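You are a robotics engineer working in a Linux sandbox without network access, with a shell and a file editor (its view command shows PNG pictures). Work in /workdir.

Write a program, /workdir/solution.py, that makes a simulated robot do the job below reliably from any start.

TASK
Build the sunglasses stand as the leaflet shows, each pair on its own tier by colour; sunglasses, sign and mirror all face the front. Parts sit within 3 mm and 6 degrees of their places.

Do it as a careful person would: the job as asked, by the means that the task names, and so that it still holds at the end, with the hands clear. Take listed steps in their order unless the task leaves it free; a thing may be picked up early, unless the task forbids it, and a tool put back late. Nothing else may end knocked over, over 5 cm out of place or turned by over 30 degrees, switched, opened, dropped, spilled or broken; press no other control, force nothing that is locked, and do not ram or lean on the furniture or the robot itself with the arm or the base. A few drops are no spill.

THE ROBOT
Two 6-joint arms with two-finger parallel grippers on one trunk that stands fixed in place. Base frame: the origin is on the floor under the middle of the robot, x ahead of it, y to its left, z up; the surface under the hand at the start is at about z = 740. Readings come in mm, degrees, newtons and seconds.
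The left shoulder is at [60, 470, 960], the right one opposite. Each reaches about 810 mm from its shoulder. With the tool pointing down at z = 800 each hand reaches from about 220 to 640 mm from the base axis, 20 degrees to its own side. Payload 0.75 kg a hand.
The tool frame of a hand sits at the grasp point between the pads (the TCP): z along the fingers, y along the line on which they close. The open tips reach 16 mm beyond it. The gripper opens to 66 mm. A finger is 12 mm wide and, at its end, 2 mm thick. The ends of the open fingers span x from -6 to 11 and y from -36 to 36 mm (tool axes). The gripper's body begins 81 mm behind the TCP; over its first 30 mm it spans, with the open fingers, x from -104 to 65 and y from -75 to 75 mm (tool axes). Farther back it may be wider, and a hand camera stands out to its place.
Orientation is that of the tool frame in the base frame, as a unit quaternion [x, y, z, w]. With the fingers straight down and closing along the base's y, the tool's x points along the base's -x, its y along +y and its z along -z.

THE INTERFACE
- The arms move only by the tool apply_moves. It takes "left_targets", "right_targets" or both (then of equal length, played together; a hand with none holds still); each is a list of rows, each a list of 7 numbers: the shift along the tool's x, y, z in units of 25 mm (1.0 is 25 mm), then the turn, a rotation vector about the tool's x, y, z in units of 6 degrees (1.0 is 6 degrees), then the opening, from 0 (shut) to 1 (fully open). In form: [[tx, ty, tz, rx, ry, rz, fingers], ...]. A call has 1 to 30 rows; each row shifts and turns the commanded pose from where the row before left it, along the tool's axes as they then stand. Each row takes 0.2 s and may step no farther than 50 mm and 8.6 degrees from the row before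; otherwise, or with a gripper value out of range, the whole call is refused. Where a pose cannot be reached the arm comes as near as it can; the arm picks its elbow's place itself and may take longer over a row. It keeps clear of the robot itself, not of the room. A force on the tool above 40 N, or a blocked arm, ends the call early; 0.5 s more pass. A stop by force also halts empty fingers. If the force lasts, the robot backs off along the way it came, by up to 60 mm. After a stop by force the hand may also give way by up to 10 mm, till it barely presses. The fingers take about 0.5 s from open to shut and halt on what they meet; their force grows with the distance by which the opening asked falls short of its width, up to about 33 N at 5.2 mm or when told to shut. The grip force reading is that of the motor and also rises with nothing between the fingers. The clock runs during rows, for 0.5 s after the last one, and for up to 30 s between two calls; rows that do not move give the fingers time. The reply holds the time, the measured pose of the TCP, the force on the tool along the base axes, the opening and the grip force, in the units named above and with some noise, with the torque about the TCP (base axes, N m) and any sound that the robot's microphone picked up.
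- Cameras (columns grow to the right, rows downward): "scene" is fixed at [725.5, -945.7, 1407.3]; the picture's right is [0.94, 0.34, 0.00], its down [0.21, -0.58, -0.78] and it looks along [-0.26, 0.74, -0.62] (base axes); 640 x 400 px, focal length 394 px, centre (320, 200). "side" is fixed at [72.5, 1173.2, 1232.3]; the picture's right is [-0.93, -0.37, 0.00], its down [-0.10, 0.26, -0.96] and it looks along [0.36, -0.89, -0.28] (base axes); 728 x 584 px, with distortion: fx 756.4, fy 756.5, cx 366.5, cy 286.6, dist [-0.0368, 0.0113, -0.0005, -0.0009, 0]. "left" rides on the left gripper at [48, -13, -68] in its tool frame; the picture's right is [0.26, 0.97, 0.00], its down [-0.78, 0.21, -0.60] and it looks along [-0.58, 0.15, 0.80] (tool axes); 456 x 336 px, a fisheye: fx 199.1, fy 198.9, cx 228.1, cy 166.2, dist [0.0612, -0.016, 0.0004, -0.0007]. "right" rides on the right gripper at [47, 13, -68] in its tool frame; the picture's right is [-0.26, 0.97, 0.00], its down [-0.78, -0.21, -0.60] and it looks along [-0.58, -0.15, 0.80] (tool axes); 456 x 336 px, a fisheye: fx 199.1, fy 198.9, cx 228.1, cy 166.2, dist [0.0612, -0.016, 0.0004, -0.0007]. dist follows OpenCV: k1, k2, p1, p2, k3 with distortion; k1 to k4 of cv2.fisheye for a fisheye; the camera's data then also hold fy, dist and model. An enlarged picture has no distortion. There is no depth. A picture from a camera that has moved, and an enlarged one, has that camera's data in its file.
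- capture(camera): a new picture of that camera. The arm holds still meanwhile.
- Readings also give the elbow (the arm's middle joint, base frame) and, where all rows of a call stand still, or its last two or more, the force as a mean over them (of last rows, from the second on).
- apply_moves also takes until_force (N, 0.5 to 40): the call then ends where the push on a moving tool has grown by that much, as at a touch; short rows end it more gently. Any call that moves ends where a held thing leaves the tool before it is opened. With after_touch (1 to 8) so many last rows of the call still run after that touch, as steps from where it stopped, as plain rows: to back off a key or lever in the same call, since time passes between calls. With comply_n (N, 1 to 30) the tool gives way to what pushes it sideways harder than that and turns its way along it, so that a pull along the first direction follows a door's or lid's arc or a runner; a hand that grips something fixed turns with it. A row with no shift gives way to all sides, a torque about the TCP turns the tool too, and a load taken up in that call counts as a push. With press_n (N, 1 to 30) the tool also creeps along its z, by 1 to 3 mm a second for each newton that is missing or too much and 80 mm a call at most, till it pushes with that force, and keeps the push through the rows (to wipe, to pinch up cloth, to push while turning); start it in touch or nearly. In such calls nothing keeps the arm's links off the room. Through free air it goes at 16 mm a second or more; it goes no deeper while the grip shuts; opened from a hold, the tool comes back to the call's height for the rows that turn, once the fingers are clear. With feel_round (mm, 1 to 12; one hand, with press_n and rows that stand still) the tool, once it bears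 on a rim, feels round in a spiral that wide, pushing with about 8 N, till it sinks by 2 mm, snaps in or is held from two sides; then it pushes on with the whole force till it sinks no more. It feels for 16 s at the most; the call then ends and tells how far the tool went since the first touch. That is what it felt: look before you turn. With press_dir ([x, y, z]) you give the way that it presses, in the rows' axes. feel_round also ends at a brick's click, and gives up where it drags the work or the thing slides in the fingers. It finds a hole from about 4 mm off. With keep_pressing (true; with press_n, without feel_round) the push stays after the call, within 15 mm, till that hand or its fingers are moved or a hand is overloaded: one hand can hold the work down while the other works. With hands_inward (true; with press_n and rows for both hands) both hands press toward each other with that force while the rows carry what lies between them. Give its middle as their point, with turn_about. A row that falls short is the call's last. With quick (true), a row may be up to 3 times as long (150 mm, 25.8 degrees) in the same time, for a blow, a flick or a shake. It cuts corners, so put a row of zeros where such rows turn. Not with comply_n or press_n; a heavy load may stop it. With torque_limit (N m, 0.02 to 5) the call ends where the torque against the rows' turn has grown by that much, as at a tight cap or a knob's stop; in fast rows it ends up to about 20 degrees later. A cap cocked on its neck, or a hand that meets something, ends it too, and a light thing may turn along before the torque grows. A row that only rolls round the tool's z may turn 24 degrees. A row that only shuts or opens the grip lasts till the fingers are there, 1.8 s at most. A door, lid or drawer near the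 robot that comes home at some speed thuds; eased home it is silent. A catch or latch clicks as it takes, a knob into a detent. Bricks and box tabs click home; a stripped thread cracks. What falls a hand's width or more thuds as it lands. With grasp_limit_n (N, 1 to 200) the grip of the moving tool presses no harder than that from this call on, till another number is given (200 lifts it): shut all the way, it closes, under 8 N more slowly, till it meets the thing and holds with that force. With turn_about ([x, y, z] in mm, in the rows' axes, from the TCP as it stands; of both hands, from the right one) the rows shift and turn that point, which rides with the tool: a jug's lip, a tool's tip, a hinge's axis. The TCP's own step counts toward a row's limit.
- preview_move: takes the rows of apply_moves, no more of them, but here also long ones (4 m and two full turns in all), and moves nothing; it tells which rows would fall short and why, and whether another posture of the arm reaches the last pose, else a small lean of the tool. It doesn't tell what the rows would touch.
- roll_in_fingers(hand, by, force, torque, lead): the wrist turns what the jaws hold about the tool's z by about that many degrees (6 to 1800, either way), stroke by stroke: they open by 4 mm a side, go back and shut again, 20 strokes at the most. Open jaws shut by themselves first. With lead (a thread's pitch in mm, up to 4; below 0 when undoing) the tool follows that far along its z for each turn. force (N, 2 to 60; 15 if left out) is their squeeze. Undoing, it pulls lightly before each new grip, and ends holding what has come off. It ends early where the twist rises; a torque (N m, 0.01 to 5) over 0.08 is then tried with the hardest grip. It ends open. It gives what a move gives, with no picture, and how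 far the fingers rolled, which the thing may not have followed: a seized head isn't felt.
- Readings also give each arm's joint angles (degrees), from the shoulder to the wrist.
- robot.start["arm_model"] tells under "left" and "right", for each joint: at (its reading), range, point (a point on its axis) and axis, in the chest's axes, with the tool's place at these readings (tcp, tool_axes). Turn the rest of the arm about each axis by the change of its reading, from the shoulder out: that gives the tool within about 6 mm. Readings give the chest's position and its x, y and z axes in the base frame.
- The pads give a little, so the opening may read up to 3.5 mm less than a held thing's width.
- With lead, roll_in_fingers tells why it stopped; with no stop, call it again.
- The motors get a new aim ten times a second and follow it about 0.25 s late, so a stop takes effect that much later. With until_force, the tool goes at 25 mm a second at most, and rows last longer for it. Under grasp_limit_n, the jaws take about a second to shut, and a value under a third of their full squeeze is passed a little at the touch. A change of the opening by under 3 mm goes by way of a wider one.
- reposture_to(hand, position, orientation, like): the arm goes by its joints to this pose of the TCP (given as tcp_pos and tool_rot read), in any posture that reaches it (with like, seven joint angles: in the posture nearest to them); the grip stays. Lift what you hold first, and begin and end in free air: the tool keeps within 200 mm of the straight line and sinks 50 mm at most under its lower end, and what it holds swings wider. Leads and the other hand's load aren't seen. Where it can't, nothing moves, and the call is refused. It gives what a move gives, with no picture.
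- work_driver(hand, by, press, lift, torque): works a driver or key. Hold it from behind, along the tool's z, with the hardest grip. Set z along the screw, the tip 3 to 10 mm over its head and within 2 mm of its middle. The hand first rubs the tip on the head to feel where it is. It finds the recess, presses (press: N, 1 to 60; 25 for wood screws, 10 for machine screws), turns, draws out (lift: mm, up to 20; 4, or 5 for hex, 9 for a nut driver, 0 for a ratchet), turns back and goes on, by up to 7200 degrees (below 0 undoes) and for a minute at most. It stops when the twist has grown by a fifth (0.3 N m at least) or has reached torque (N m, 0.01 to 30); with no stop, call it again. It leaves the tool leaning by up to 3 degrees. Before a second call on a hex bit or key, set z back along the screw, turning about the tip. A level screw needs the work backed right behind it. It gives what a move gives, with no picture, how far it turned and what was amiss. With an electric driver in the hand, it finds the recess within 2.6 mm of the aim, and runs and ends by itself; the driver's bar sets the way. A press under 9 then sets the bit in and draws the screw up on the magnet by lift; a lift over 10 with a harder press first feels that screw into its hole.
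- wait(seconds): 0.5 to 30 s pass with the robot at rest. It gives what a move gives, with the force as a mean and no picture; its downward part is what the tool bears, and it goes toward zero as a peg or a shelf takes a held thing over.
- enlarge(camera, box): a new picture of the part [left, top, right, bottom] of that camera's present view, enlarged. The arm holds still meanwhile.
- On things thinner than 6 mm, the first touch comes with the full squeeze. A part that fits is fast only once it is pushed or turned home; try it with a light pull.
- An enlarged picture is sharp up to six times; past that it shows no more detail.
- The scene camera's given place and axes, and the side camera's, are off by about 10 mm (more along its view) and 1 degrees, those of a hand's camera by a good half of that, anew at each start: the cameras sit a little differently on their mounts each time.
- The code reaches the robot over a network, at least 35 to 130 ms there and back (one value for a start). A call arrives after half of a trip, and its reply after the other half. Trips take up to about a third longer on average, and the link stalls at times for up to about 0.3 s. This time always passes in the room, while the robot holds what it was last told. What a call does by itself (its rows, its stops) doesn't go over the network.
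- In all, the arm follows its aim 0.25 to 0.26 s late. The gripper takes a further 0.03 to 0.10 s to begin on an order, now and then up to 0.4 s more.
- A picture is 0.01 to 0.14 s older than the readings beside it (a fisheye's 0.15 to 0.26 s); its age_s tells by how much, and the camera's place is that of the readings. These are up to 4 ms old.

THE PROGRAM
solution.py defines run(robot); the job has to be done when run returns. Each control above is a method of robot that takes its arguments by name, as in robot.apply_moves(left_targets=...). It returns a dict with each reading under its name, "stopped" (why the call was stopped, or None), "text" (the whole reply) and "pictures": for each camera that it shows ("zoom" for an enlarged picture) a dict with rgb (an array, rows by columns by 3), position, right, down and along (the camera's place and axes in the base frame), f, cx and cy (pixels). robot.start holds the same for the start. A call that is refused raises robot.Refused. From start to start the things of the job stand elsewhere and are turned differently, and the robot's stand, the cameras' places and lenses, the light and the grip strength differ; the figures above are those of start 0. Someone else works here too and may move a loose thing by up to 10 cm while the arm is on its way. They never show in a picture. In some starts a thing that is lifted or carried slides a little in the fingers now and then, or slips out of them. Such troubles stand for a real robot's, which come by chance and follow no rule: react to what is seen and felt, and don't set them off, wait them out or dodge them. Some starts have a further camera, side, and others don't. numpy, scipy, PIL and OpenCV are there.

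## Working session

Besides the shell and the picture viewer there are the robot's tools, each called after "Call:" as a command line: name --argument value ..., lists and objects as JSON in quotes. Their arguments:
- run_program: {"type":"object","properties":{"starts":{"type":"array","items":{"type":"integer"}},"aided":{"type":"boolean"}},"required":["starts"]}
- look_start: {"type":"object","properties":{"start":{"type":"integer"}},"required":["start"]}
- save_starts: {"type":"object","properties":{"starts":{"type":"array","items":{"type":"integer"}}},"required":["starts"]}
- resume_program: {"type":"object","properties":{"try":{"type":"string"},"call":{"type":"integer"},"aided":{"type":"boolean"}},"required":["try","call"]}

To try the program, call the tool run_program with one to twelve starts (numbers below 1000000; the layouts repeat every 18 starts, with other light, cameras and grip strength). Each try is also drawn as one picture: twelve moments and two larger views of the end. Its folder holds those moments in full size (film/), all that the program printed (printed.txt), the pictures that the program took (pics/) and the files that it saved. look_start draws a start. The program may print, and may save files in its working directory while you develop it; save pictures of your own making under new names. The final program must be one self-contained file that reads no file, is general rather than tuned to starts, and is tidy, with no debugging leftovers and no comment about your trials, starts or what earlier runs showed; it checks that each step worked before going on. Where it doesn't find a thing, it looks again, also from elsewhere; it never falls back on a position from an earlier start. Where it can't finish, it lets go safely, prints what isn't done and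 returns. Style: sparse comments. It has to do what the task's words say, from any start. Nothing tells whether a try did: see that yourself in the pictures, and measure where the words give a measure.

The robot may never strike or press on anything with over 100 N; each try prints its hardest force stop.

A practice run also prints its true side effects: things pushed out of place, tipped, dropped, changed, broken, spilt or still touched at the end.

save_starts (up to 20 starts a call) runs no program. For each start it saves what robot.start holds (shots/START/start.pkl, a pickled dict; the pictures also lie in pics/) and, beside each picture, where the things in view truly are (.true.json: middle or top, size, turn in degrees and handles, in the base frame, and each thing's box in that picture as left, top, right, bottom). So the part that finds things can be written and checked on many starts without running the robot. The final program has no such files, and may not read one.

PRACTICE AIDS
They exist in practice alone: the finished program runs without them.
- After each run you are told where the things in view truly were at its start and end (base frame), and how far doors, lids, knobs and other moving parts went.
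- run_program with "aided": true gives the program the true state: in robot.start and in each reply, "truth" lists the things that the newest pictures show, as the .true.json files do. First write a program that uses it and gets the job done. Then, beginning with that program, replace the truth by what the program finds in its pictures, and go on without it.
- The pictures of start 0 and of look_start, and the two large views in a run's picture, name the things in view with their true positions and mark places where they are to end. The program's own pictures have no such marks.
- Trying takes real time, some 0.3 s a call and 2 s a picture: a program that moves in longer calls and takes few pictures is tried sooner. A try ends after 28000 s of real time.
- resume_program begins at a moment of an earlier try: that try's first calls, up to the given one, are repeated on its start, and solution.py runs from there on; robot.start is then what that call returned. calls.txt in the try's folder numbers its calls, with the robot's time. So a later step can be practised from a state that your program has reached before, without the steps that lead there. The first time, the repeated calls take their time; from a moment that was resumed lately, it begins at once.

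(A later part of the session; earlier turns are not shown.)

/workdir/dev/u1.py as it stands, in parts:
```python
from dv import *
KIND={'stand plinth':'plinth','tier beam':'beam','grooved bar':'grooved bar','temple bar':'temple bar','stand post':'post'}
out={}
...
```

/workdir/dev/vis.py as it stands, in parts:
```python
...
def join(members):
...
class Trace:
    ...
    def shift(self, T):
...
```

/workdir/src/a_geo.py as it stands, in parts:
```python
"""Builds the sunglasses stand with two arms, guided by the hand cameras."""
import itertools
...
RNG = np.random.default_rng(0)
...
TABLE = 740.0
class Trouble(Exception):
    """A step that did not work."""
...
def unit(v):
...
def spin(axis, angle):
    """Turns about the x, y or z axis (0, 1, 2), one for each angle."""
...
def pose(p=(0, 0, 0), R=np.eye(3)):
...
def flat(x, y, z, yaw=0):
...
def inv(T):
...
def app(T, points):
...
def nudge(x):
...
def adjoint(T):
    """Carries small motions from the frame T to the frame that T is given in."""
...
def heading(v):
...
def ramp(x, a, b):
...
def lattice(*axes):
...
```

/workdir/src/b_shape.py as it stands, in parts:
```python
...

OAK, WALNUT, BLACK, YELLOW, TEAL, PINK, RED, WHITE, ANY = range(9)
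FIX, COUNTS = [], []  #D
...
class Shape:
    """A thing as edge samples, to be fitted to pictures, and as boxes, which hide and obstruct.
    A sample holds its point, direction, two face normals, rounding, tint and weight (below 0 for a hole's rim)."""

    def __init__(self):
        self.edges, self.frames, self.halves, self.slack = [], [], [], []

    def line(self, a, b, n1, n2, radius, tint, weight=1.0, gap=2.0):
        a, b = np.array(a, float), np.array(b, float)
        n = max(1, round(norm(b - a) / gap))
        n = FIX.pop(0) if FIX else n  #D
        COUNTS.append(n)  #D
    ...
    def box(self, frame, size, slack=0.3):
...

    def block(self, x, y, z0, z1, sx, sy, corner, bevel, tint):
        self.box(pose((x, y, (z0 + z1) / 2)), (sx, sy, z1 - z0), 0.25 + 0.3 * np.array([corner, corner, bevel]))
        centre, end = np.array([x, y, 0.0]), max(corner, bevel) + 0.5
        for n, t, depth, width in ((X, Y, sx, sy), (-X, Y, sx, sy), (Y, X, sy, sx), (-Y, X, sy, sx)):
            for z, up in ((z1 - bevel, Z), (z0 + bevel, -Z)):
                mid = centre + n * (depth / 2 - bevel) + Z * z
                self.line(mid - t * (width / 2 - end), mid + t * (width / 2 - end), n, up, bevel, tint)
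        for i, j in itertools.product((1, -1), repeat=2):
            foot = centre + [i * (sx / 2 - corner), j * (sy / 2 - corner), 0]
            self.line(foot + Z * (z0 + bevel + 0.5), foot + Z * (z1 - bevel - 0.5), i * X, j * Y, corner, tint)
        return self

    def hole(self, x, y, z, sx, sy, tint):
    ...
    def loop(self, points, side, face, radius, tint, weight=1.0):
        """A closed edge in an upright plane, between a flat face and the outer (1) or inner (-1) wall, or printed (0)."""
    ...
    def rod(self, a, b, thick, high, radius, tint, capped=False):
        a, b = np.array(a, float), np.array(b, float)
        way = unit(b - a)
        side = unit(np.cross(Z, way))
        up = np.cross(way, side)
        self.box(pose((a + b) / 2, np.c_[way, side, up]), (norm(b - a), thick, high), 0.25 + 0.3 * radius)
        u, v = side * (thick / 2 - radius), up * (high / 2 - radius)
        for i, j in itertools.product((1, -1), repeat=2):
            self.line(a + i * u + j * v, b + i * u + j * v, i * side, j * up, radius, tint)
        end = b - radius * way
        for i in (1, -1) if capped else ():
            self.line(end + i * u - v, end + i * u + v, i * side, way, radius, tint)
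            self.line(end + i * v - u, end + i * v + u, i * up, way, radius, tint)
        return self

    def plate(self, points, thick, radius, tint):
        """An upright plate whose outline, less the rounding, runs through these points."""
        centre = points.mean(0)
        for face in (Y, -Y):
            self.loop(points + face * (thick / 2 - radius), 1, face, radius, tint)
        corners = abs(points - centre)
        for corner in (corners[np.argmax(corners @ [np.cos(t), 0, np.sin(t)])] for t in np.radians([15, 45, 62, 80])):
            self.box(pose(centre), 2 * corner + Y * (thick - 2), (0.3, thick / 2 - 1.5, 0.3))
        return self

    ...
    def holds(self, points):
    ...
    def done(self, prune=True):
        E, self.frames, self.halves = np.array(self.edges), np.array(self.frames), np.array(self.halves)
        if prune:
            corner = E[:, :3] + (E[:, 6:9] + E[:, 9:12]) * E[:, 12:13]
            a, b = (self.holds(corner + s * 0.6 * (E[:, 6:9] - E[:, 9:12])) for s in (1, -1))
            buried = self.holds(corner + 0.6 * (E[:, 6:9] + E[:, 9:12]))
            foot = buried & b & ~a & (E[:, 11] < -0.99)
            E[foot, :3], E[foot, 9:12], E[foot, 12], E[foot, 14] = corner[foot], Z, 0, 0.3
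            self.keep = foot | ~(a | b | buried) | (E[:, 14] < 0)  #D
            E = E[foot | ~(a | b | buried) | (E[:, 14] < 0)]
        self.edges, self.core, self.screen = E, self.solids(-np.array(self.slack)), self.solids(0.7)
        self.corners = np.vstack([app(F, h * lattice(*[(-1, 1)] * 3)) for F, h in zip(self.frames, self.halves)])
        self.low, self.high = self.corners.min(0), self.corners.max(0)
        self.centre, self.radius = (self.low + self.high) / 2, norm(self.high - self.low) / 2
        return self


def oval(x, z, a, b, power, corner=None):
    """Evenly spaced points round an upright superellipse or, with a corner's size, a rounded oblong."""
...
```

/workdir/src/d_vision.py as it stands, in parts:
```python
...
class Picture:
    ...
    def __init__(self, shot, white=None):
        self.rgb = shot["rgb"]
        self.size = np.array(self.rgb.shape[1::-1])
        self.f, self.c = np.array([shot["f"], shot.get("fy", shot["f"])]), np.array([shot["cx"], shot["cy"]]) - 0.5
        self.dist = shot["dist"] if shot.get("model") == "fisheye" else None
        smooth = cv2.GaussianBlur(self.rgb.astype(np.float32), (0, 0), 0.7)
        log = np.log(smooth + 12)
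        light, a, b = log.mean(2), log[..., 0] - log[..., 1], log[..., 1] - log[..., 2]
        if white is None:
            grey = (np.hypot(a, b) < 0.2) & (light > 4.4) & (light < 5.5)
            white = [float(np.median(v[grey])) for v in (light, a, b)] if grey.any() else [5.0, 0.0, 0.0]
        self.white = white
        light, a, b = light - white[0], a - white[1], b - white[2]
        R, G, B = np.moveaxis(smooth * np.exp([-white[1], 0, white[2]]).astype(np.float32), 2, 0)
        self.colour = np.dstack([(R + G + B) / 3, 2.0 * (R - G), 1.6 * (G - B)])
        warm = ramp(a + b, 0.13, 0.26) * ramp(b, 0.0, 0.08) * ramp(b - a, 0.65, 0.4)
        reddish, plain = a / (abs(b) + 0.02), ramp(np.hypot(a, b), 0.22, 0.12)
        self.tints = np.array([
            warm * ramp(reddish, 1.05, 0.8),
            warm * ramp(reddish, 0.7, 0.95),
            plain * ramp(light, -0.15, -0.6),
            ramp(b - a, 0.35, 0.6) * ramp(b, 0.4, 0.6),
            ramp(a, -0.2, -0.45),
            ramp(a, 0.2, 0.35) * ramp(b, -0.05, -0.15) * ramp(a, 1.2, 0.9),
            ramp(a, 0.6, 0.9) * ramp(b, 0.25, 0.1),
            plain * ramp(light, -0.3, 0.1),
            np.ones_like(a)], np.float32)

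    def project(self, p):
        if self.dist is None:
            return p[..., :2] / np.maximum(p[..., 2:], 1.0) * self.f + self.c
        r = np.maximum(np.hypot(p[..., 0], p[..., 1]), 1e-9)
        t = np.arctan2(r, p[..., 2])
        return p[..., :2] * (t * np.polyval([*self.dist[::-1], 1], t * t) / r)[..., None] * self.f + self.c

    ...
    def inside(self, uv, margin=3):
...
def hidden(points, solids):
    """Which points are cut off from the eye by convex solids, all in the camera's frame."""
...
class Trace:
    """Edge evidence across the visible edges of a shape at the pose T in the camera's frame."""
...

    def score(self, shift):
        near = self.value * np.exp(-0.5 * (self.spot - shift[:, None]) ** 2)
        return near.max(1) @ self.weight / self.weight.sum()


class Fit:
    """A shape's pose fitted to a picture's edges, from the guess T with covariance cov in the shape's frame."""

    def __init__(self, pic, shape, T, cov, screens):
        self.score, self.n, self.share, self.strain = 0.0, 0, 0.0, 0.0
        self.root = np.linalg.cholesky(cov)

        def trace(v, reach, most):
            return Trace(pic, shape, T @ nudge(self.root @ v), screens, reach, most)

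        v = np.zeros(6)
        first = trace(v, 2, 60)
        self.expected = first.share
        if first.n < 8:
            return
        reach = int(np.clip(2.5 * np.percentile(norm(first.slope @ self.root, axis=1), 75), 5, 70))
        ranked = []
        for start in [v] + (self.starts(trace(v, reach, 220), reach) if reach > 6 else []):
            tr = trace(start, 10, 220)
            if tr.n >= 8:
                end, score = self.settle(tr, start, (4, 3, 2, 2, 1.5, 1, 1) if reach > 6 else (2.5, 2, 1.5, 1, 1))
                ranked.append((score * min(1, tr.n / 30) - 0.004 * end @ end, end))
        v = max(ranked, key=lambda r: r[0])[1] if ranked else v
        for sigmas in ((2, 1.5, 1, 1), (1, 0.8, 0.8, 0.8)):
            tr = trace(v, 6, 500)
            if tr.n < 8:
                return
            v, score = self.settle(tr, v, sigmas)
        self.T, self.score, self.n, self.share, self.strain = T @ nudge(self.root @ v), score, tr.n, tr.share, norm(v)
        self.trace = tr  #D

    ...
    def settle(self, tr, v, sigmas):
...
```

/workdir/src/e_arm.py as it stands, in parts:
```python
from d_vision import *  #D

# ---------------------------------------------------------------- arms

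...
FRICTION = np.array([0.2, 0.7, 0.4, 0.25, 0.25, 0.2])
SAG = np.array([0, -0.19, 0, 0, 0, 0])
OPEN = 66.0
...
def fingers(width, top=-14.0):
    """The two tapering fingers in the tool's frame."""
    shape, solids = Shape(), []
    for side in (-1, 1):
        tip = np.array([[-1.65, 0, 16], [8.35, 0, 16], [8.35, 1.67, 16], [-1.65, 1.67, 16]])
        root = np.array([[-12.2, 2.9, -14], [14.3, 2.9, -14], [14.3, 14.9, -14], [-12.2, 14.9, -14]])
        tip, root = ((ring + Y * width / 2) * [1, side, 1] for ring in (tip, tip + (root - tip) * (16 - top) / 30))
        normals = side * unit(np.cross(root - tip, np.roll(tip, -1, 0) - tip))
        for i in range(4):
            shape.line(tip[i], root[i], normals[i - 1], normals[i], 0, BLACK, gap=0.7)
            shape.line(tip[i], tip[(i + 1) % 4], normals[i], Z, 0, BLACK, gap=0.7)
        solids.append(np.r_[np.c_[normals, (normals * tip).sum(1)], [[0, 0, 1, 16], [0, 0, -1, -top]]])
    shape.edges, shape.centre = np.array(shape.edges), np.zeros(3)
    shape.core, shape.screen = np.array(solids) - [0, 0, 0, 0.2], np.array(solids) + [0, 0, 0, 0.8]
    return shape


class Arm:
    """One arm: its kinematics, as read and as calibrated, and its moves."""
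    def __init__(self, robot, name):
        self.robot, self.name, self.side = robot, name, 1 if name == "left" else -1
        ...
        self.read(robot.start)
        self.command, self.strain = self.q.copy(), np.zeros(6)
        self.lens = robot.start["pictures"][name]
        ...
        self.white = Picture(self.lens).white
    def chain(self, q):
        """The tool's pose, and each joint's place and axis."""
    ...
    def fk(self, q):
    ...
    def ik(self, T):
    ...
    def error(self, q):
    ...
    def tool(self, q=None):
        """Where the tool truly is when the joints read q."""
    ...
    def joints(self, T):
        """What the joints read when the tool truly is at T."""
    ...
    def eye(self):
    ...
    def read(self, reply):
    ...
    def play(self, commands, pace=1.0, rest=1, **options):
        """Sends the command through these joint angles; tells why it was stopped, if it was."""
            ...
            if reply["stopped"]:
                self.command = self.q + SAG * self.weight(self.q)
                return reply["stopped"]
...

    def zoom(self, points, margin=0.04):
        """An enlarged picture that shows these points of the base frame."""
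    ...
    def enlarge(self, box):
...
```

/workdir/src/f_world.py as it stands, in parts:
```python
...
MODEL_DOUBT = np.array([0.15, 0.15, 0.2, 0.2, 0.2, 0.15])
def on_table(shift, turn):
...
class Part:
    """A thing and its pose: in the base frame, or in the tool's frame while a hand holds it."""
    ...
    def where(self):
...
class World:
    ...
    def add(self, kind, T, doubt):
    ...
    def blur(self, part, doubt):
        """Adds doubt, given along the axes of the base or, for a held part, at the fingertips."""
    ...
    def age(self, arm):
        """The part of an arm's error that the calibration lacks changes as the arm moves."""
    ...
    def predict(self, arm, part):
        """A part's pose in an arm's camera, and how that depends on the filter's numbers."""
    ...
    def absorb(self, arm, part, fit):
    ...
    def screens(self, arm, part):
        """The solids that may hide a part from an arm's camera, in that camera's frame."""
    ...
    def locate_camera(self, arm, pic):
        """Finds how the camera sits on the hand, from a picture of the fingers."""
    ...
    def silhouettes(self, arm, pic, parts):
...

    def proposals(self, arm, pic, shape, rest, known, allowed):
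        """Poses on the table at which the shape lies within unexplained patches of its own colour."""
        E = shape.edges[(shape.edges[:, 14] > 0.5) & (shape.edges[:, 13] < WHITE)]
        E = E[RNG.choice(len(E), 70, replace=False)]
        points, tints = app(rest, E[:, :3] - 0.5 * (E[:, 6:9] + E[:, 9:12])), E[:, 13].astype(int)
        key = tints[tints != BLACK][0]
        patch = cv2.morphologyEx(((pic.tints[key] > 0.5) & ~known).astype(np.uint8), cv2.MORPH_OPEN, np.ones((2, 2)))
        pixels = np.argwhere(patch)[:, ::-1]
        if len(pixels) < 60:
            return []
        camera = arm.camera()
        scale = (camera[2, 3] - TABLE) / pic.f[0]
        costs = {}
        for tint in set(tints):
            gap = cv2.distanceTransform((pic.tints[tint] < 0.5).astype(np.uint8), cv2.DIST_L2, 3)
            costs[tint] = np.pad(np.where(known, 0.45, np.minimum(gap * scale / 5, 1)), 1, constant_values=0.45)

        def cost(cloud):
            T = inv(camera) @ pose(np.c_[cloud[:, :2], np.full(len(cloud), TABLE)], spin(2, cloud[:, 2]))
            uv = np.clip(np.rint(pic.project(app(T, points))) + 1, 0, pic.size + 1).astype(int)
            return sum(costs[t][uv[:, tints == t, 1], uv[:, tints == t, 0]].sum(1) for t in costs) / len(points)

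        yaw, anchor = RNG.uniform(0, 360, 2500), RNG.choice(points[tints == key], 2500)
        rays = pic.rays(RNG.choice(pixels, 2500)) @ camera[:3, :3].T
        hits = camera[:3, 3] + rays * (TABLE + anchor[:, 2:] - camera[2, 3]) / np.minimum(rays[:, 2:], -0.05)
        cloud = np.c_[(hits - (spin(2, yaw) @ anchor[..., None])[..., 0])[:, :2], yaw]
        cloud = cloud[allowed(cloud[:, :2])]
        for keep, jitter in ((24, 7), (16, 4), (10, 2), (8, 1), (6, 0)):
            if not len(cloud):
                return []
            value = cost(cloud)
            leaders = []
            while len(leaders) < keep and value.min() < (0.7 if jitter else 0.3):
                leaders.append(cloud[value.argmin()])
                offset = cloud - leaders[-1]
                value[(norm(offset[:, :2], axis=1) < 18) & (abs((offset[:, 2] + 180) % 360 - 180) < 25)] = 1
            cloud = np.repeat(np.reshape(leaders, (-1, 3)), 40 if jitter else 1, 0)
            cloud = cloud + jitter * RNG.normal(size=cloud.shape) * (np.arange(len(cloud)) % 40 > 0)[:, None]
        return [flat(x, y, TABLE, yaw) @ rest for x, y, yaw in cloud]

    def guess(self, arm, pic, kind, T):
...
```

View /workdir/v/z.png

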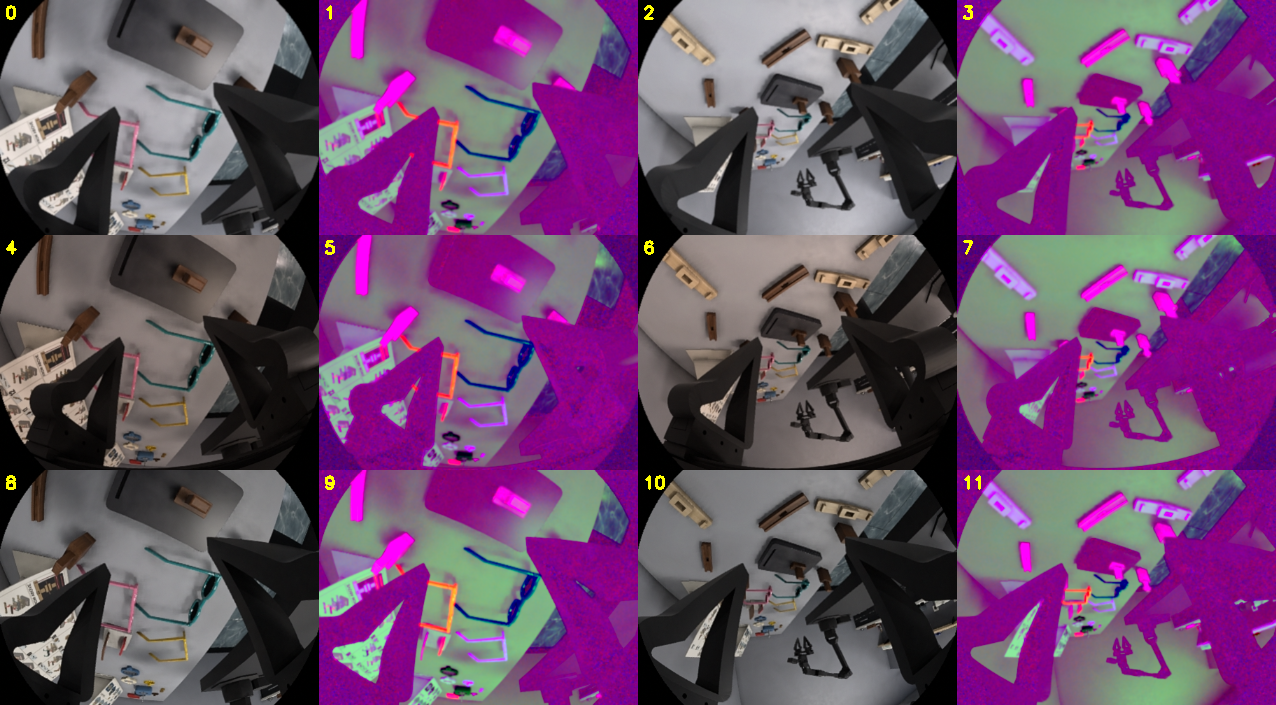

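```bash
cd /workdir/src; python - <<'E'
s=open('b_shape.py').read()
s=s.replace("OAK, WALNUT, BLACK, YELLOW, TEAL, PINK, RED, WHITE, ANY = range(9)","OAK, WALNUT, YELLOW, TEAL, PINK, RED, PRINT, BLACK, WHITE, GLASS, ANY = range(11)")
s=s.replace('''    """A thing as edge samples, to be fitted to pictures, and as boxes, which hide and obstruct.
    A sample holds its point, direction, two face normals, rounding, tint and weight (below 0 for a hole's rim)."""
''','''    """A thing as edge samples to fit to pictures, spots of known tint, and boxes that hide and obstruct.
    A sample holds its point, direction, two face normals, rounding, tint and weight (below 0 within a face)."""
''')
s=s.replace("self.edges, self.frames, self.halves, self.slack = [], [], [], []","self.edges, self.spots, self.frames, self.halves, self.slack = [], [], [], [], []")
s=s.replace('''    def block(self, x, y, z0, z1, sx, sy, corner, bevel, tint):
''','''    def patch(self, centre, u, v, normal, tint):
        steps = [np.linspace(-0.75, 0.75, int(np.clip(norm(w) / 4, 1, 7)) + 1) for w in (u, v)]
        self.spots += [[*(centre + i * u + j * v), *normal, tint] for i, j in lattice(*steps)]
        return self

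    def block(self, x, y, z0, z1, sx, sy, corner, bevel, tint, plain=True):
''')
s=s.replace('''                self.line(mid - t * (width / 2 - end), mid + t * (width / 2 - end), n, up, bevel, tint)
''','''                self.line(mid - t * (width / 2 - end), mid + t * (width / 2 - end), n, up, bevel, tint)
            if plain:
                self.patch(centre + n * depth / 2 + Z * (z0 + z1) / 2, t * width / 2, Z * (z1 - z0) / 2, n, tint)
        for z, up in ((z1, Z), (z0, -Z)):
            self.patch(centre + Z * z, X * sx / 2, Y * sy / 2, up, tint)
''')
s=s.replace('''        end = b - radius * way
''','''        self.spots += [[*p, *up, tint] for p in np.linspace(a, b, 2 + int(norm(b - a) / 12)) + up * high / 2]
        end = b - radius * way
''')
s=s.replace('''        corners = abs(points - centre)
''','''            self.spots += [[*p, *face, tint] for p in points[::5] + face * thick / 2]
        corners = abs(points - centre)
''')
s=s.replace('''        self.corners = np.vstack(''','''        spots = np.array(self.spots)
        self.spots = spots[~self.holds(spots[:, :3] + 0.5 * spots[:, 3:6])]
        self.corners = np.vstack(''')
open('b_shape.py','w').write(s)

s=open('d_vision.py').read()
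old=s[s.index("        self.tints = np.array(["):s.index("    def project(")]
new='''        paper = cv2.morphologyEx(light, cv2.MORPH_CLOSE, np.ones((7, 7)))
        ink = (ramp(paper - light, 0.15, 0.3) * ramp(paper, -0.3, -0.1) * plain).astype(np.float32)
        walnut = warm * ramp(reddish, 0.7, 0.95)
        self.tints = np.array([
            warm * ramp(reddish, 1.05, 0.8),
            walnut,
            ramp(b - a, 0.35, 0.6) * ramp(b, 0.4, 0.6),
            ramp(a, -0.2, -0.45),
            ramp(a, 0.2, 0.35) * ramp(b, -0.05, -0.15) * ramp(a, 1.2, 0.9),
            ramp(a, 0.6, 0.9) * ramp(b, 0.25, 0.1),
            ramp(cv2.blur(ink, (41, 41)), 0.02, 0.06),
            plain * ramp(light, -0.1, -0.45),
            plain * ramp(light, -0.6, -0.2),
            1 - walnut,
            np.ones_like(a)], np.float32)

'''
s=s.replace(old,new)
s=s.replace('''    def score(self, shift):
        near = self.value * np.exp(-0.5 * (self.spot - shift[:, None]) ** 2)
        return near.max(1) @ self.weight / self.weight.sum()
''','''    def score(self, shift):
        """The mean support of the edges, and that of the edges which fix the worst supported direction."""
        support = (self.value * np.exp(-0.5 * (self.spot - shift[:, None]) ** 2)).max(1)
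        weights = self.weight * (unit(self.slope[:, :3]) ** 4).T
        return support @ self.weight / self.weight.sum(), ((weights @ support + 2) / (weights.sum(1) + 4)).min()


def fill(pic, shape, T, screens):
    """How much of what should show of a shape has the right tint."""
    spots = shape.spots[(unit(inv(T)[:3, 3] - shape.spots[:, :3]) * shape.spots[:, 3:6]).sum(1) > 0.2]
    cam = app(T, spots[:, :3])
    uv = pic.project(cam)
    shows = pic.inside(uv) & (cam[:, 2] > 15) & ~hidden(cam, np.concatenate([moved(shape.core, T), screens]))
    u, v = np.rint(uv[shows]).astype(int).T
    return (pic.tints[spots[shows, 6].astype(int), v, u].sum() + 1.5) / (shows.sum() + 2)
''')
s=s.replace("self.score, self.n, self.share, self.strain = 0.0, 0, 0.0, 0.0","self.score = self.weakest = self.fill = self.n = self.share = self.strain = 0")
s=s.replace("end, score = self.settle(","end, (score, weakest) = self.settle(")
s=s.replace("ranked.append((score * min(1, tr.n / 30)","ranked.append(((0.75 * score + 0.25 * weakest) * min(1, tr.n / 30)")
s=s.replace('''            v, score = self.settle(tr, v, sigmas)
        self.T, self.score, self.n, self.share, self.strain = T @ nudge(self.root @ v), score, tr.n, tr.share, norm(v)
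''','''            v, scores = self.settle(tr, v, sigmas)
        self.T, self.n, self.share, self.strain = T @ nudge(self.root @ v), tr.n, tr.share, norm(v)
        self.score, self.weakest, self.fill = *scores, fill(pic, shape, self.T, screens)
''')
open('d_vision.py','w').write(s)
s=open('e_arm.py').read()
s=s.replace("shape.edges, shape.centre = np.array(shape.edges), np.zeros(3)","shape.edges, shape.spots, shape.centre = np.array(shape.edges), np.zeros((0, 7)), np.zeros(3)")
open('e_arm.py','w').write(s)
E
cat > c_parts.py <<'E'
from b_shape import *  #D

# ---------------------------------------------------------------- the kit (front along -y, z = 0 where a part rests)


def plinth():
    shape = Shape().block(0, 0, 0, 22, 120, 172, 8, 0.3, BLACK).hole(0, -74, 22, 81, 5.8, ANY)
    return shape.block(0, 26, 22, 36, 24, 48, 2, 0.2, WALNUT).block(0, 26, 36, 74, 12, 22, 0.3, 0.8, WALNUT).done()


def beam():
    shape = Shape().block(0, 0, 0, 12, 28, 158, 3, 0.3, OAK).block(0, 0, 12, 24, 24, 48, 2, 0.3, OAK)
    for y in (-67, 67):
        shape.block(0, y, 12, 21, 18, 7, 0.5, 0.8, OAK)
    return shape.hole(0, 0, 24, 12.6, 22.6, OAK).done()


def temple_bar():
    shape = Shape().block(0, 0, 0, 10, 166, 24, 0.8, 0.8, OAK).hole(0, 0, 10, 18.6, 7.6, OAK)
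    for x in (-79.5, 79.5):
        shape.block(x, 0, 10, 17, 7, 24, 0.8, 0.8, OAK)
    return shape.done()


def grooved_bar():
    shape = Shape().block(0, 0, 0, 10, 120, 24, 0.8, 0.8, WALNUT).hole(0, 0, 10, 18.6, 7.6, WALNUT)
    for y in (-8.8, 8.8):
        shape.block(0, y, 10, 15, 120, 6.4, 0.8, 0.8, WALNUT)
    return shape.done()


def post():
    return Shape().block(0, 0, 0, 54, 24, 48, 2, 0.2, WALNUT).block(0, 0, 54, 92, 12, 22, 0.3, 0.8, WALNUT).done()


def cap():
    return Shape().block(0, 0, 0, 53.5, 51.7, 37.7, 2.3, 0.1, OAK).hole(0, 0, 53.5, 36.8, 6.8, OAK).done()


def sunglasses(half, power, tint):
    shape = Shape().rod((-7, 0, half + 8), (7, 0, half + 8), 6, 8, 1.4, tint)
    for k in (-1, 1):
        shape.plate(oval(k * 36.5, half, 29.2, half - 1.4, power), 6, 1.4, tint)
        for face in (Y, -Y):
            shape.loop(oval(k * 36.5, half, 27.6, half - 3, power) + 1.6 * face, -1, face, 1.4, tint)
        shape.rod((k * 65, 0, half + 11), (k * 71.6, 0, half + 11), 6, 10, 1.4, tint, True)
        shape.rod((k * 69.3, 3, half + 11.5), (k * 69.5, 97, half + 11), 2.8, 8, 1.4, tint)
        shape.rod((k * 69.5, 97, half + 11), (k * 69, 133.5, 3), 2.8, 7.5, 1.4, tint, True)
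    return shape.done()


def sign():
    shape = Shape().block(0, 0, -10, 28, 80, 5, 0.2, 0.2, RED, False)
    shape.loop(oval(0, 14.5, 37.2, 11.2, 2, 0.1) - 2.6 * Y, 0, -Y, 0, RED, -1)
    for z in (6.5, 22.5):
        shape.patch(np.array([0, -2.5, z]), 40 * X, Z, -Y, WHITE)
    for x in (-38.7, 38.7):
        shape.patch(np.array([x, -2.5, 14]), 0.1 * X, 14 * Z, -Y, RED)
    return shape.patch(np.array([0, 2.5, 14]), 40 * X, 14 * Z, Y, RED).done()


def mirror():
    shape = Shape().plate(oval(0, 31, 49, 30, 2, 15), 6.2, 1, WALNUT).box(pose((0, 0, -5)), (36, 6, 10))
    shape.loop(oval(0, 31, 45.3, 26.2, 2, 12) - 3.1 * Y, 0, -Y, 0, WALNUT, -1)
    for face, tint in ((-Y, GLASS), (Y, WALNUT)):
        shape.patch(31 * Z + 3.1 * face, 40 * X, 24 * Z, face, tint)
    return shape.done()


def holder():
    return Shape().block(0, 0, 0, 18, 110.3, 80, 6, 0.5, WHITE).done()


def leaflet(width=420, height=297, lean=25):
    shape, board = Shape(), pose((0, 0, 2), spin(0, -lean))
    up, back = board[:3, 2], board[:3, 1]
    shape.box(board @ pose((0, 2, height / 2)), (width, 4, height)).box(pose((0, 85, 60)), (width, 60, 120))
    rim = app(board, oval(0, height / 2, width / 2, height / 2, 2, 0.1))
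    for p, t in zip(rim, unit(np.roll(rim, -1, 0) - np.roll(rim, 1, 0))):
        shape.edges.append([*p, *t, *-back, *-back, 0, ANY, -1])
    for z in (0.25, 0.5, 0.75):
        shape.patch(app(board, [0, 0, z * height]), 0.58 * width * X, 0.2 * height * up, -back, PRINT)
    return shape.done(False)


SHAPES = {"plinth": plinth(), "beam": beam(), "temple bar": temple_bar(), "grooved bar": grooved_bar(),
          "post": post(), "cap": cap(), "sign": sign(), "mirror": mirror(), "holder": holder(), "leaflet": leaflet(),
          "yellow sunglasses": sunglasses(21.8, 3.6, YELLOW), "teal sunglasses": sunglasses(21.4, 2, TEAL),
          "pink sunglasses": sunglasses(23.3, 2, PINK)}
COUNT = {kind: 3 if kind in ("beam", "temple bar", "grooved bar", "post") else 1 for kind in SHAPES}
HOLDER_TOP, HOLDER_SLOT = 18.0, 25.0
E
python - <<'E'
s=open('/workdir/src/f_world.py').read()
s=s[:s.index("    def proposals(")]+'''    def proposals(self, arm, pic, shape, rest, known, allowed):
        """Poses on the table at which the shape's spots fall on unexplained patches of their own tint."""
        spots = shape.spots[(shape.spots[:, 6] < WHITE) & (shape.spots[:, 3:6] @ rest[2, :3] > -0.9)]
        spots = spots[RNG.permutation(len(spots))[:90]]
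        points, normals, tints = app(rest, spots[:, :3]), spots[:, 3:6] @ rest[:3, :3].T, spots[:, 6].astype(int)
        key, camera = tints.min(), arm.camera()
        masks = {t: cv2.morphologyEx(np.uint8(pic.tints[t] > 0.5), cv2.MORPH_OPEN, np.ones((2, 2))) for t in set(tints)}
        pixels = np.argwhere(masks[key] & ~known)[:, ::-1]
        if len(pixels) < 60:
            return []
        costs = np.full((ANY, *(pic.size[::-1] + 2)), 0.45, np.float32)
        for tint, mask in masks.items():
            gap = cv2.distanceTransform(1 - mask, cv2.DIST_L2, 3) * (camera[2, 3] - TABLE) / pic.f[0]
            costs[tint, 1:-1, 1:-1] = np.where(known, 0.45, np.minimum(gap / 4, 1))

        def cost(cloud):
            T = inv(camera) @ pose(np.c_[cloud[:, :2], np.full(len(cloud), TABLE)], spin(2, cloud[:, 2]))
            uv = np.clip(np.rint(pic.project(app(T, points))) + 1, 0, pic.size + 1).astype(int)
            weight = np.where(inv(T)[:, :3, 3] @ normals.T > (points * normals).sum(1), 1, 0.3)
            return (weight * costs[tints, uv[..., 1], uv[..., 0]]).sum(1) / weight.sum(1)

        yaw, anchor = RNG.uniform(0, 360, 2000), RNG.choice(points[tints == key], 2000)
        rays = pic.rays(RNG.choice(pixels, 2000)) @ camera[:3, :3].T
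        hits = camera[:3, 3] + rays * (TABLE + anchor[:, 2:] - camera[2, 3]) / np.minimum(rays[:, 2:], -0.05)
        cloud = np.c_[(hits - (spin(2, yaw) @ anchor[..., None])[..., 0])[:, :2], yaw]
        for keep, jitter in ((24, 8), (18, 5), (12, 3), (8, 1.5), (6, 0)):
            cloud = cloud[allowed(cloud[:, :2])]
            if not len(cloud):
                return []
            value, leaders = cost(cloud), []
            while len(leaders) < keep and value.min() < (0.7 if jitter else 0.3):
                leaders.append(cloud[value.argmin()])
                offset = cloud - leaders[-1]
                turn = (offset[:, 2] + shape.period / 2) % shape.period - shape.period / 2
                value[(norm(offset[:, :2], axis=1) < 0.25 * shape.radius) & (abs(turn) < 25)] = 1
            cloud = np.repeat(np.reshape(leaders, (-1, 3)), 40 if jitter else 1, 0)
            cloud = cloud + jitter * RNG.normal(size=cloud.shape) * (np.arange(len(cloud)) % 40 > 0)[:, None]
        return [flat(x, y, TABLE, yaw) @ rest for x, y, yaw in cloud]

    def guess(self, arm, pic, kind, T):
        """Fits a shape near a pose that was proposed from this same picture."""
        part = Part(kind, SHAPES[kind], T, None)
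        seen, link = self.predict(arm, part)
        root = adjoint(inv(T) @ pose(T[:3, 3])) * on_table(60, 30)
        sight, up = unit(inv(seen)[:3, 3] - part.shape.centre), T[2, :3]
        info = np.linalg.inv(2 * link @ self.cov @ link.T + root @ root.T + np.diag(MODEL_DOUBT ** 2))
        across = (np.eye(3) - np.outer(sight, sight)) @ adjoint(pose(-part.shape.centre))[:3]
        info += across.T @ across / (2 + part.shape.radius / 40) ** 2
        info[3:, 3:] += np.outer(up, up) / 5 ** 2
        return Fit(pic, part.shape, seen, np.linalg.inv(info), self.screens(arm, part))

    def search(self, arm, pic, wanted, allowed):
        """Adds the parts that this picture shows, of the wanted (kind, resting pose) pairs."""
        known, found = self.silhouettes(arm, pic, self.parts), []
        fits = [(self.guess(arm, pic, kind, T), kind, rest) for kind, rest in wanted
                for T in self.proposals(arm, pic, SHAPES[kind], rest, known, allowed)]
        self.tried = [(f, k, arm.camera() @ f.T) for f, k, _ in fits if f.n]  #D
        for fit, kind, rest in sorted(fits, key=lambda f: -(f[0].score + f[0].weakest / 2) * f[0].fill):
            if fit.score < 0.33 or fit.weakest < 0.22 or fit.fill < 0.6 or fit.n < 40 or not self.missing(kind):
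                continue
            uv = pic.project(app(fit.T, SHAPES[kind].spots[:, :3]))
            shows = pic.inside(uv, 0)
            if shows.mean() < 0.8 or known[tuple(uv[shows].astype(int).T[::-1])].mean() > 0.45:
                continue
            level = arm.camera() @ fit.T @ inv(rest)
            part = self.add(kind, flat(*level[:2, 3], TABLE, heading(level[:3, 0])) @ rest, on_table(60, 30))
            self.absorb(arm, part, fit)
            found.append(part)
            known = self.silhouettes(arm, pic, self.parts)
        return found

    def missing(self, kind):
        return COUNT[kind] - sum(part.kind == kind for part in self.parts)
'''
open('/workdir/src/f_world.py','w').write(s)
s=open('/workdir/src/b_shape.py').read()
s=s.replace('''        self.centre, self.radius =''','''        gaps = norm(self.corners[:, None] - self.corners * [-1, -1, 1], axis=2).min(1)
        self.period = 180 if gaps.max() < 1 and len(set(self.spots[:, 6])) == 1 else 360
        self.centre, self.radius =''')
open('/workdir/src/b_shape.py','w').write(s)
E
cat > g_plan.py <<'E'
from f_world import *  #D

# ---------------------------------------------------------------- room to move

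PINCH = np.array([3.3, 0, 12])
FINGER = np.array([[x, y, z, r] for z, y, r, xs in (
    (14.5, 1.2, 1.5, (0, 3.3, 6.7)), (9, 2.9, 2.8, (-1.5, 3, 7.5)), (1, 4.9, 4, (-3, 2.5, 7.5)),
    (-10, 7.8, 6, (-5.5, 1.5, 8)), (-24, 11, 9.5, (-8, 8)), (-42, 13, 13, (-11, 10)), (-62, 13, 15, (-13, 12)))
    for x in xs])
BODY = np.array([[x, y, -98, 18] for x in (-14, 14) for y in (-60, -30, 0, 30, 60)] + [
    [-80, -16, -130, 30], [-80, 16, -130, 30], [-48, 0, -135, 22], [38, 0, -100, 12], [0, 0, -140, 35], [0, 0, -190, 40]])


def spheres(arm, opening, load=None):
    """The hand, and the corners and edges of what it carries, as spheres in the tool's frame."""
    finger = FINGER + [0, opening / 2, 0, 0]
    balls = [finger, finger * [1, -1, 1, 1], BODY, [[*app(arm.mount, [0, 0, -9]), 17]]]
    if load:
        shape, T = load
        points = np.r_[shape.corners[:24], shape.edges[::max(1, len(shape.edges) // 70), :3]]
        balls.append(np.c_[app(T, points), np.zeros(len(points))])
    return np.vstack(balls)


class Obstacles:
    def __init__(self, things):
        """From (shape, pose) pairs."""
        self.frames = inv(np.concatenate([T @ shape.frames for shape, T in things] + [pose([[0, 0, TABLE - 500]])]))
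        self.halves = np.concatenate([shape.halves for shape, T in things] + [[[2000, 2000, 500]]])

    def distance(self, points, radii=0.0, table=True):
        """The least gap to any box, for each row of points."""
        middle = points.reshape(-1, 3).mean(0)
        reach = norm(points - middle, axis=-1).max() + np.max(radii) + 50
        near = norm(np.maximum(abs(app(self.frames, middle[None])[:, 0]) - self.halves, 0), axis=1) < reach
        near[-1] = table
        if not near.any():
            return np.full(points.shape[:-2], 50.0)
        frames = self.frames[near].astype(np.float32)
        local = frames[:, :3, :3] @ points.reshape(-1, 3).T.astype(np.float32) + frames[:, :3, 3:]
        out = abs(local) - self.halves[near, :, None].astype(np.float32)
        gap = (np.sqrt((np.maximum(out, 0) ** 2).sum(1)) + np.minimum(out.max(1), 0)).min(0)
        return np.minimum((gap.reshape(points.shape[:-1]) - radii).min(-1), 50.0)

    def clearance(self, arm, q, balls, table=True):
        """The gap between the obstacles and the hand or forearm, for each posture."""
        _, places, _ = arm.chain(q + arm.error(q))
        forearm = np.linspace(places[..., 3, :], places[..., 2, :], 5, axis=-2)
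        points = np.concatenate([app(arm.tool(q), balls[:, :3]), forearm], -2)
        return self.distance(points, np.r_[balls[:, 3], [38] * 5], table)


def reachable(arm, T):
    """The postures for these tool poses, and how much ease each has left (below 0: out of reach)."""
    q = arm.joints(T)
    apart = norm(T[..., :2, 3] - arm.shoulder[:2], axis=-1)
    return q, np.minimum(arm.ease(q), (apart - 190) / 3)


def route(arm, goal, obstacles, balls):
    """Joint waypoints to the goal that keep well clear of things, lifting or drawing back the hand as needed."""
    nodes = [arm.q, goal]
    for T in arm.tool(np.array(nodes)):
        inward = unit((arm.shoulder - T[:3, 3]) * [1, 1, 0])
        shifts = [up * Z + back * inward for up, back in ((45, 0), (110, 0), (100, 60), (190, 110), (20, 130))]
        q, ease = reachable(arm, pose(shifts) @ T)
        nodes += list(q[ease > -4])
    nodes += [arm.home, np.r_[goal[0], arm.home[1:]], np.r_[arm.q[0], arm.home[1:]]]
    known = {}

    def length(i, j):
        return norm((nodes[i] - nodes[j]) * [1, 1, 1, 0.5, 0.5, 0.25]) + 6

    def risk(i, j):
        if (i, j) not in known:
            q = np.linspace(nodes[i], nodes[j], 3 + int(length(i, j) / 2.2))
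            gap, tips = obstacles.clearance(arm, q, balls), arm.fk(q)[:, :3, 3]
            needed = np.minimum(22, np.min([g - 1 + 0.2 * norm(tips - p, axis=1) for g, p in ends], axis=0))
            known[i, j] = 12 * np.maximum(needed - gap, 0).max() + 1000 * (gap < np.minimum(needed - 2, 3)).any()
        return known[i, j]

    ends = list(zip(obstacles.clearance(arm, np.array(nodes[:2]), balls), arm.fk(np.array(nodes[:2]))[:, :3, 3]))
    paths = [(0, *via, 1) for n in range(3) for via in itertools.permutations(range(2, len(nodes)), n)]
    best, chosen = 1000, None
    for cost, path in sorted((sum(length(*leg) for leg in itertools.pairwise(path)), path) for path in paths):
        for leg in itertools.pairwise(path):
            cost += risk(*leg) if cost < best else 0
        if cost < best:
            best, chosen = cost, path
    return chosen and [nodes[i] for i in chosen[1:]]


def pointing(yaw, tilt):
    """The tool's axes when it points down, leaning by tilt towards the heading yaw, with the camera trailing."""
    return spin(2, yaw) @ spin(1, -tilt) @ np.diag([-1.0, 1, -1])


def viewpoints(arm, target, distance, obstacles, balls, slope=0):
    """Postures from which the camera sees the target past the fingers, the steepest and easiest first."""
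    turn, tilt, scale = lattice((0, -25, 25, -50, 50), (-10, 5, 20, 35, 50, 65), (1, 0.85, 1.2)).T
    R = pointing(heading(target - arm.shoulder) + turn, tilt)
    sight = unit([-0.24, 0.1 * arm.side, 1])
    T = pose(target - (R @ (arm.mount[:3, 3] + np.outer(distance * scale, sight))[..., None])[..., 0], R)
    q, ease = reachable(arm, T)
    cost = abs(tilt + 14 - slope) + 0.3 * abs(turn) + 100 * abs(scale - 1) + 3 * np.maximum(8 - ease, 0)
    for i in np.argsort(cost):
        if ease[i] > 0 and obstacles.clearance(arm, q[i:i + 1], balls)[0] > 25:
            yield cost[i], q[i]
E
cat > h_job.py <<'E'
from g_plan import *  #D
import dbg  #D

# ---------------------------------------------------------------- looking and moving

class Cell(World):
    """The two arms at the table: they look, find things and move without touching them."""

    def __init__(self, robot):
        super().__init__([Arm(robot, "right"), Arm(robot, "left")])
        for arm in self.arms:
            arm.home = arm.ik(pose((310, arm.side * 540, 1040), pointing(arm.side * 15, 0)))

    def obstacles(self, *but):
        return Obstacles([(part.shape, part.T) for part in self.parts if not part.hand and part not in but])

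    def hand(self, arm):
        return spheres(arm, max(arm.opening, arm.width), arm.held and (arm.held.shape, arm.held.T))

    def travel(self, arm, goal):
        for other in self.arms:
            if other is not arm and abs(other.q - other.home).max() > 5 and goal is not arm.home:
                self.travel(other, other.home)
        path = route(arm, goal, self.obstacles(), self.hand(arm))
        if not path:
            raise Trouble("no free way for the %s arm" % arm.name)
        if arm.move(path):
            raise Trouble("the %s arm met something on its way" % arm.name)

    def look(self, arm, points, *first):
        """Takes a picture of these points and refines the poses of the known parts in it."""
        pic = arm.zoom(points)
        self.age(arm)
        middle, fits = np.mean(points, 0), {}
        nearest = sorted(self.parts, key=lambda p: norm(app(p.where(), p.shape.centre) - middle))
        for part in [*first, *(p for p in nearest if p not in first and p.hand in (None, arm))]:
            cam = app(self.predict(arm, part)[0], part.shape.edges[::9, :3])
            if (pic.inside(pic.project(cam)) & (cam[:, 2] > 15)).mean() > (0 if part in first else 0.25):
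                fit = fits[part] = self.fit(arm, pic, part)
                fit.good = fit.score > 0.3 and fit.weakest > 0.15 and fit.fill > 0.5 and fit.n > 25 and fit.strain < 4.5
                if fit.good:
                    self.absorb(arm, part, fit)
            if len(fits) >= 7:
                break
        dbg.looked(self, arm, pic, fits)  #D
        return pic, fits

    def view(self, target, distance, slope=0, skip=0):
        """Takes the better placed arm to where it sees the target; tells which, or None."""
        obstacles = self.obstacles()
        options = [(cost + 15 * (arm.side * target[1] < 0), i, q) for i, arm in enumerate(self.arms) for cost, q in
                   itertools.islice(viewpoints(arm, target, distance, obstacles, self.hand(arm), slope), skip, skip + 1)]
        if not options:
            return None
        _, i, q = min(options, key=lambda option: option[0])
        self.travel(self.arms[i], q)
        return self.arms[i]

    def scan(self, target, distance=330, slope=0, skip=0, span=190):
        arm = self.view(target, distance, slope, skip)
        if arm:
            pic, _ = self.look(arm, target + span * lattice((-1, 1), (-1, 1), (0,)) @ arm.camera()[:3, :3].T)
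            self.discover(arm, pic)

    def discover(self, arm, pic):
        wanted = [(kind, pose((0, 0, HOLDER_TOP if kind in ("sign", "mirror") else 0)))
                  for kind in SHAPES if self.missing(kind) and kind != "holder"]
        found = self.search(arm, pic, wanted, lambda xy: (abs(xy - [540, -60]) < [340, 720]).all(1))
        dbg.found(self, arm, pic, found)  #D

    def survey(self):
        for arm in self.arms:
            for opening in (24, OPEN):
                arm.jaws(opening)
                self.locate_camera(arm, arm.enlarge([120, 60, 336, 276]))
        for x, y in [(360, 330), (380, 110), (560, 110), (560, 350), (560, -110), (360, -130), (350, -350), (370, -550),
                     (530, -520), (520, -320), (690, -520), (690, -310), (690, -110)]:
            self.scan(np.array([x, y, TABLE + 15]))
        self.scan(np.array([720, 230, TABLE + 130]), 480, 65, span=300)


def run(robot):
    cell = Cell(robot)
    cell.survey()
    dbg.save(cell)  #D
E
python - <<'E'
s=open('/workdir/src/e_arm.py').read()
s=s.replace('''    def zoom(self''','''    def move(self, path, pace=1.0, rest=1, **options):
        """Moves the readings through these postures, allowing for each joint's sag and dead band."""
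        start, sent, commands, q, strain = self.q, self.command, [], self.q, self.strain
        for goal in path:
            strain = np.where(abs(goal - q) > 0.06, np.sign(goal - q), strain)
            commands.append(goal + self.bias + SAG * self.weight(goal) + FRICTION * strain)
            before, q = q, goal
        stopped = self.play(commands, pace, rest, **options)
        went = self.q - before
        self.strain = np.where(abs(went) > 0.25, np.sign(went), strain)
        if not stopped:
            self.bias += 0.5 * (self.command - self.q - SAG * self.weight(self.q) - FRICTION * self.strain - self.bias)
        dbg.moved(self, start, sent, path)  #D
        return stopped

    def jaws(self, opening, **options):
        self.opening = opening
        return self.play([], rest=2, **options)

    def zoom(self''')
s=s.replace("self.command, self.strain = self.q.copy(), np.zeros(6)","self.command, self.strain, self.bias = self.q.copy(), np.zeros(6), -SAG * self.weight(self.q)")
s=s.replace("from d_vision import *  #D\n","from d_vision import *  #D\nimport dbg  #D\n")
s=s.replace("self.command = self.q + SAG * self.weight(self.q)","self.command = self.q + self.bias + SAG * self.weight(self.q)")
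open('/workdir/src/e_arm.py','w').write(s)
E
cat > dbg.py <<'E'
import pickle, time, os, numpy as np, cv2
ON = os.path.basename(os.path.dirname(os.getcwd())) == 'runs'
N = [0]; MOVES = []; LOOKS = []; T0 = time.time()
def log(*a):
    if ON:
        with open('log.txt', 'a') as f: print('%4d' % (time.time() - T0), *a, file=f)
    else: print(*a)
np.set_printoptions(precision=1, suppress=True, linewidth=170)
def overlay(W, arm, pic, parts, name):
    import d_vision as D
    im = pic.rgb.copy()
    for p, col in parts:
        tr = D.Trace(pic, p.shape, W.predict(arm, p)[0], W.screens(arm, p), 3, 400)
        for u, v in tr.uv: cv2.circle(im, (int(round(u * 8)), int(round(v * 8))), 4, col, -1, cv2.LINE_AA, 3)
    os.makedirs('o', exist_ok=True); cv2.imwrite('o/%s.jpg' % name, im[..., ::-1], [cv2.IMWRITE_JPEG_QUALITY, 90])
def short(k): return k.replace(' sunglasses', '').replace('temple bar', 'tbar').replace('grooved bar', 'gbar')
def looked(W, arm, pic, fits):
    if not ON: return
    N[0] += 1
    log('L%d' % N[0], arm.name[0], ' '.join('%s%s[%.2f %.2f %.2f n%d s%.1f]' % ('' if f.good else '!', short(p.kind), f.score, f.weakest, f.fill, f.n, f.strain) for p, f in fits.items()))
    overlay(W, arm, pic, [(p, (0, 255, 0) if f.good else (255, 0, 0)) for p, f in fits.items()], '%03d' % N[0])
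    LOOKS.append(dict(n=N[0], arm=arm.name, f=pic.f, c=pic.c, white=pic.white, C=arm.camera(), eye=arm.eye(), width=arm.width, q=arm.q, parts=[(p.kind, p.where(), bool(p.hand), p.built, (fits[p].score, fits[p].n) if p in fits else (0, 0)) for p in W.parts]))
def found(W, arm, pic, parts):
    if not ON: return
    log('  found', ' '.join('%s%s %.2f' % (short(p.kind), p.T[:2, 3].round(), p.score) for p in parts))
    log('  tried', ' '.join('%s%s[%.2f %.2f %.2f]' % (short(k), T[:2, 3].round(), f.score, f.weakest, f.fill) for f, k, T in W.tried if f.score > .25))
    if parts: overlay(W, arm, pic, [(p, (0, 255, 255) if p in parts else (0, 255, 0)) for p in W.parts if p.hand in (None, arm)], '%03d' % N[0])
def moved(arm, start, sent, path):
    MOVES.append(dict(arm=arm.name, start=start, sent=sent, path=np.array(path), cmd=arm.command, q=arm.q, force=arm.force, tau=arm.weight(arm.q), look=N[0]))
def save(W, name='state'):
    if not ON: return
    pickle.dump(dict(parts=[(p.kind, p.T, p.built) for p in W.parts], cal=[a.cal for a in W.arms], moves=MOVES, looks=LOOKS), open(name + '.pkl', 'wb'))
E
cat > ../solution.py <<'E'
import os, sys
os.environ['OMP_NUM_THREADS']=os.environ['OPENBLAS_NUM_THREADS']='1'
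sys.path.insert(0,'/workdir/src')
from h_job import run
E
python -c "
from h_job import *
for k,s in SHAPES.items(): print(k,len(s.edges),len(s.spots),len(s.frames),s.period)"
```

```text
plinth 986 340 3 360
beam 672 228 4 180
temple bar 486 176 3 180
grooved bar 578 208 3 180
post 364 260 2 180
cap 330 238 1 180
sign 336 112 1 360
mirror 276 152 5 360
holder 364 224 1 180
leaflet 100 192 2 360
yellow sunglasses 1416 115 15 360
teal sunglasses 1428 115 15 360
pink sunglasses 1432 117 15 360
```

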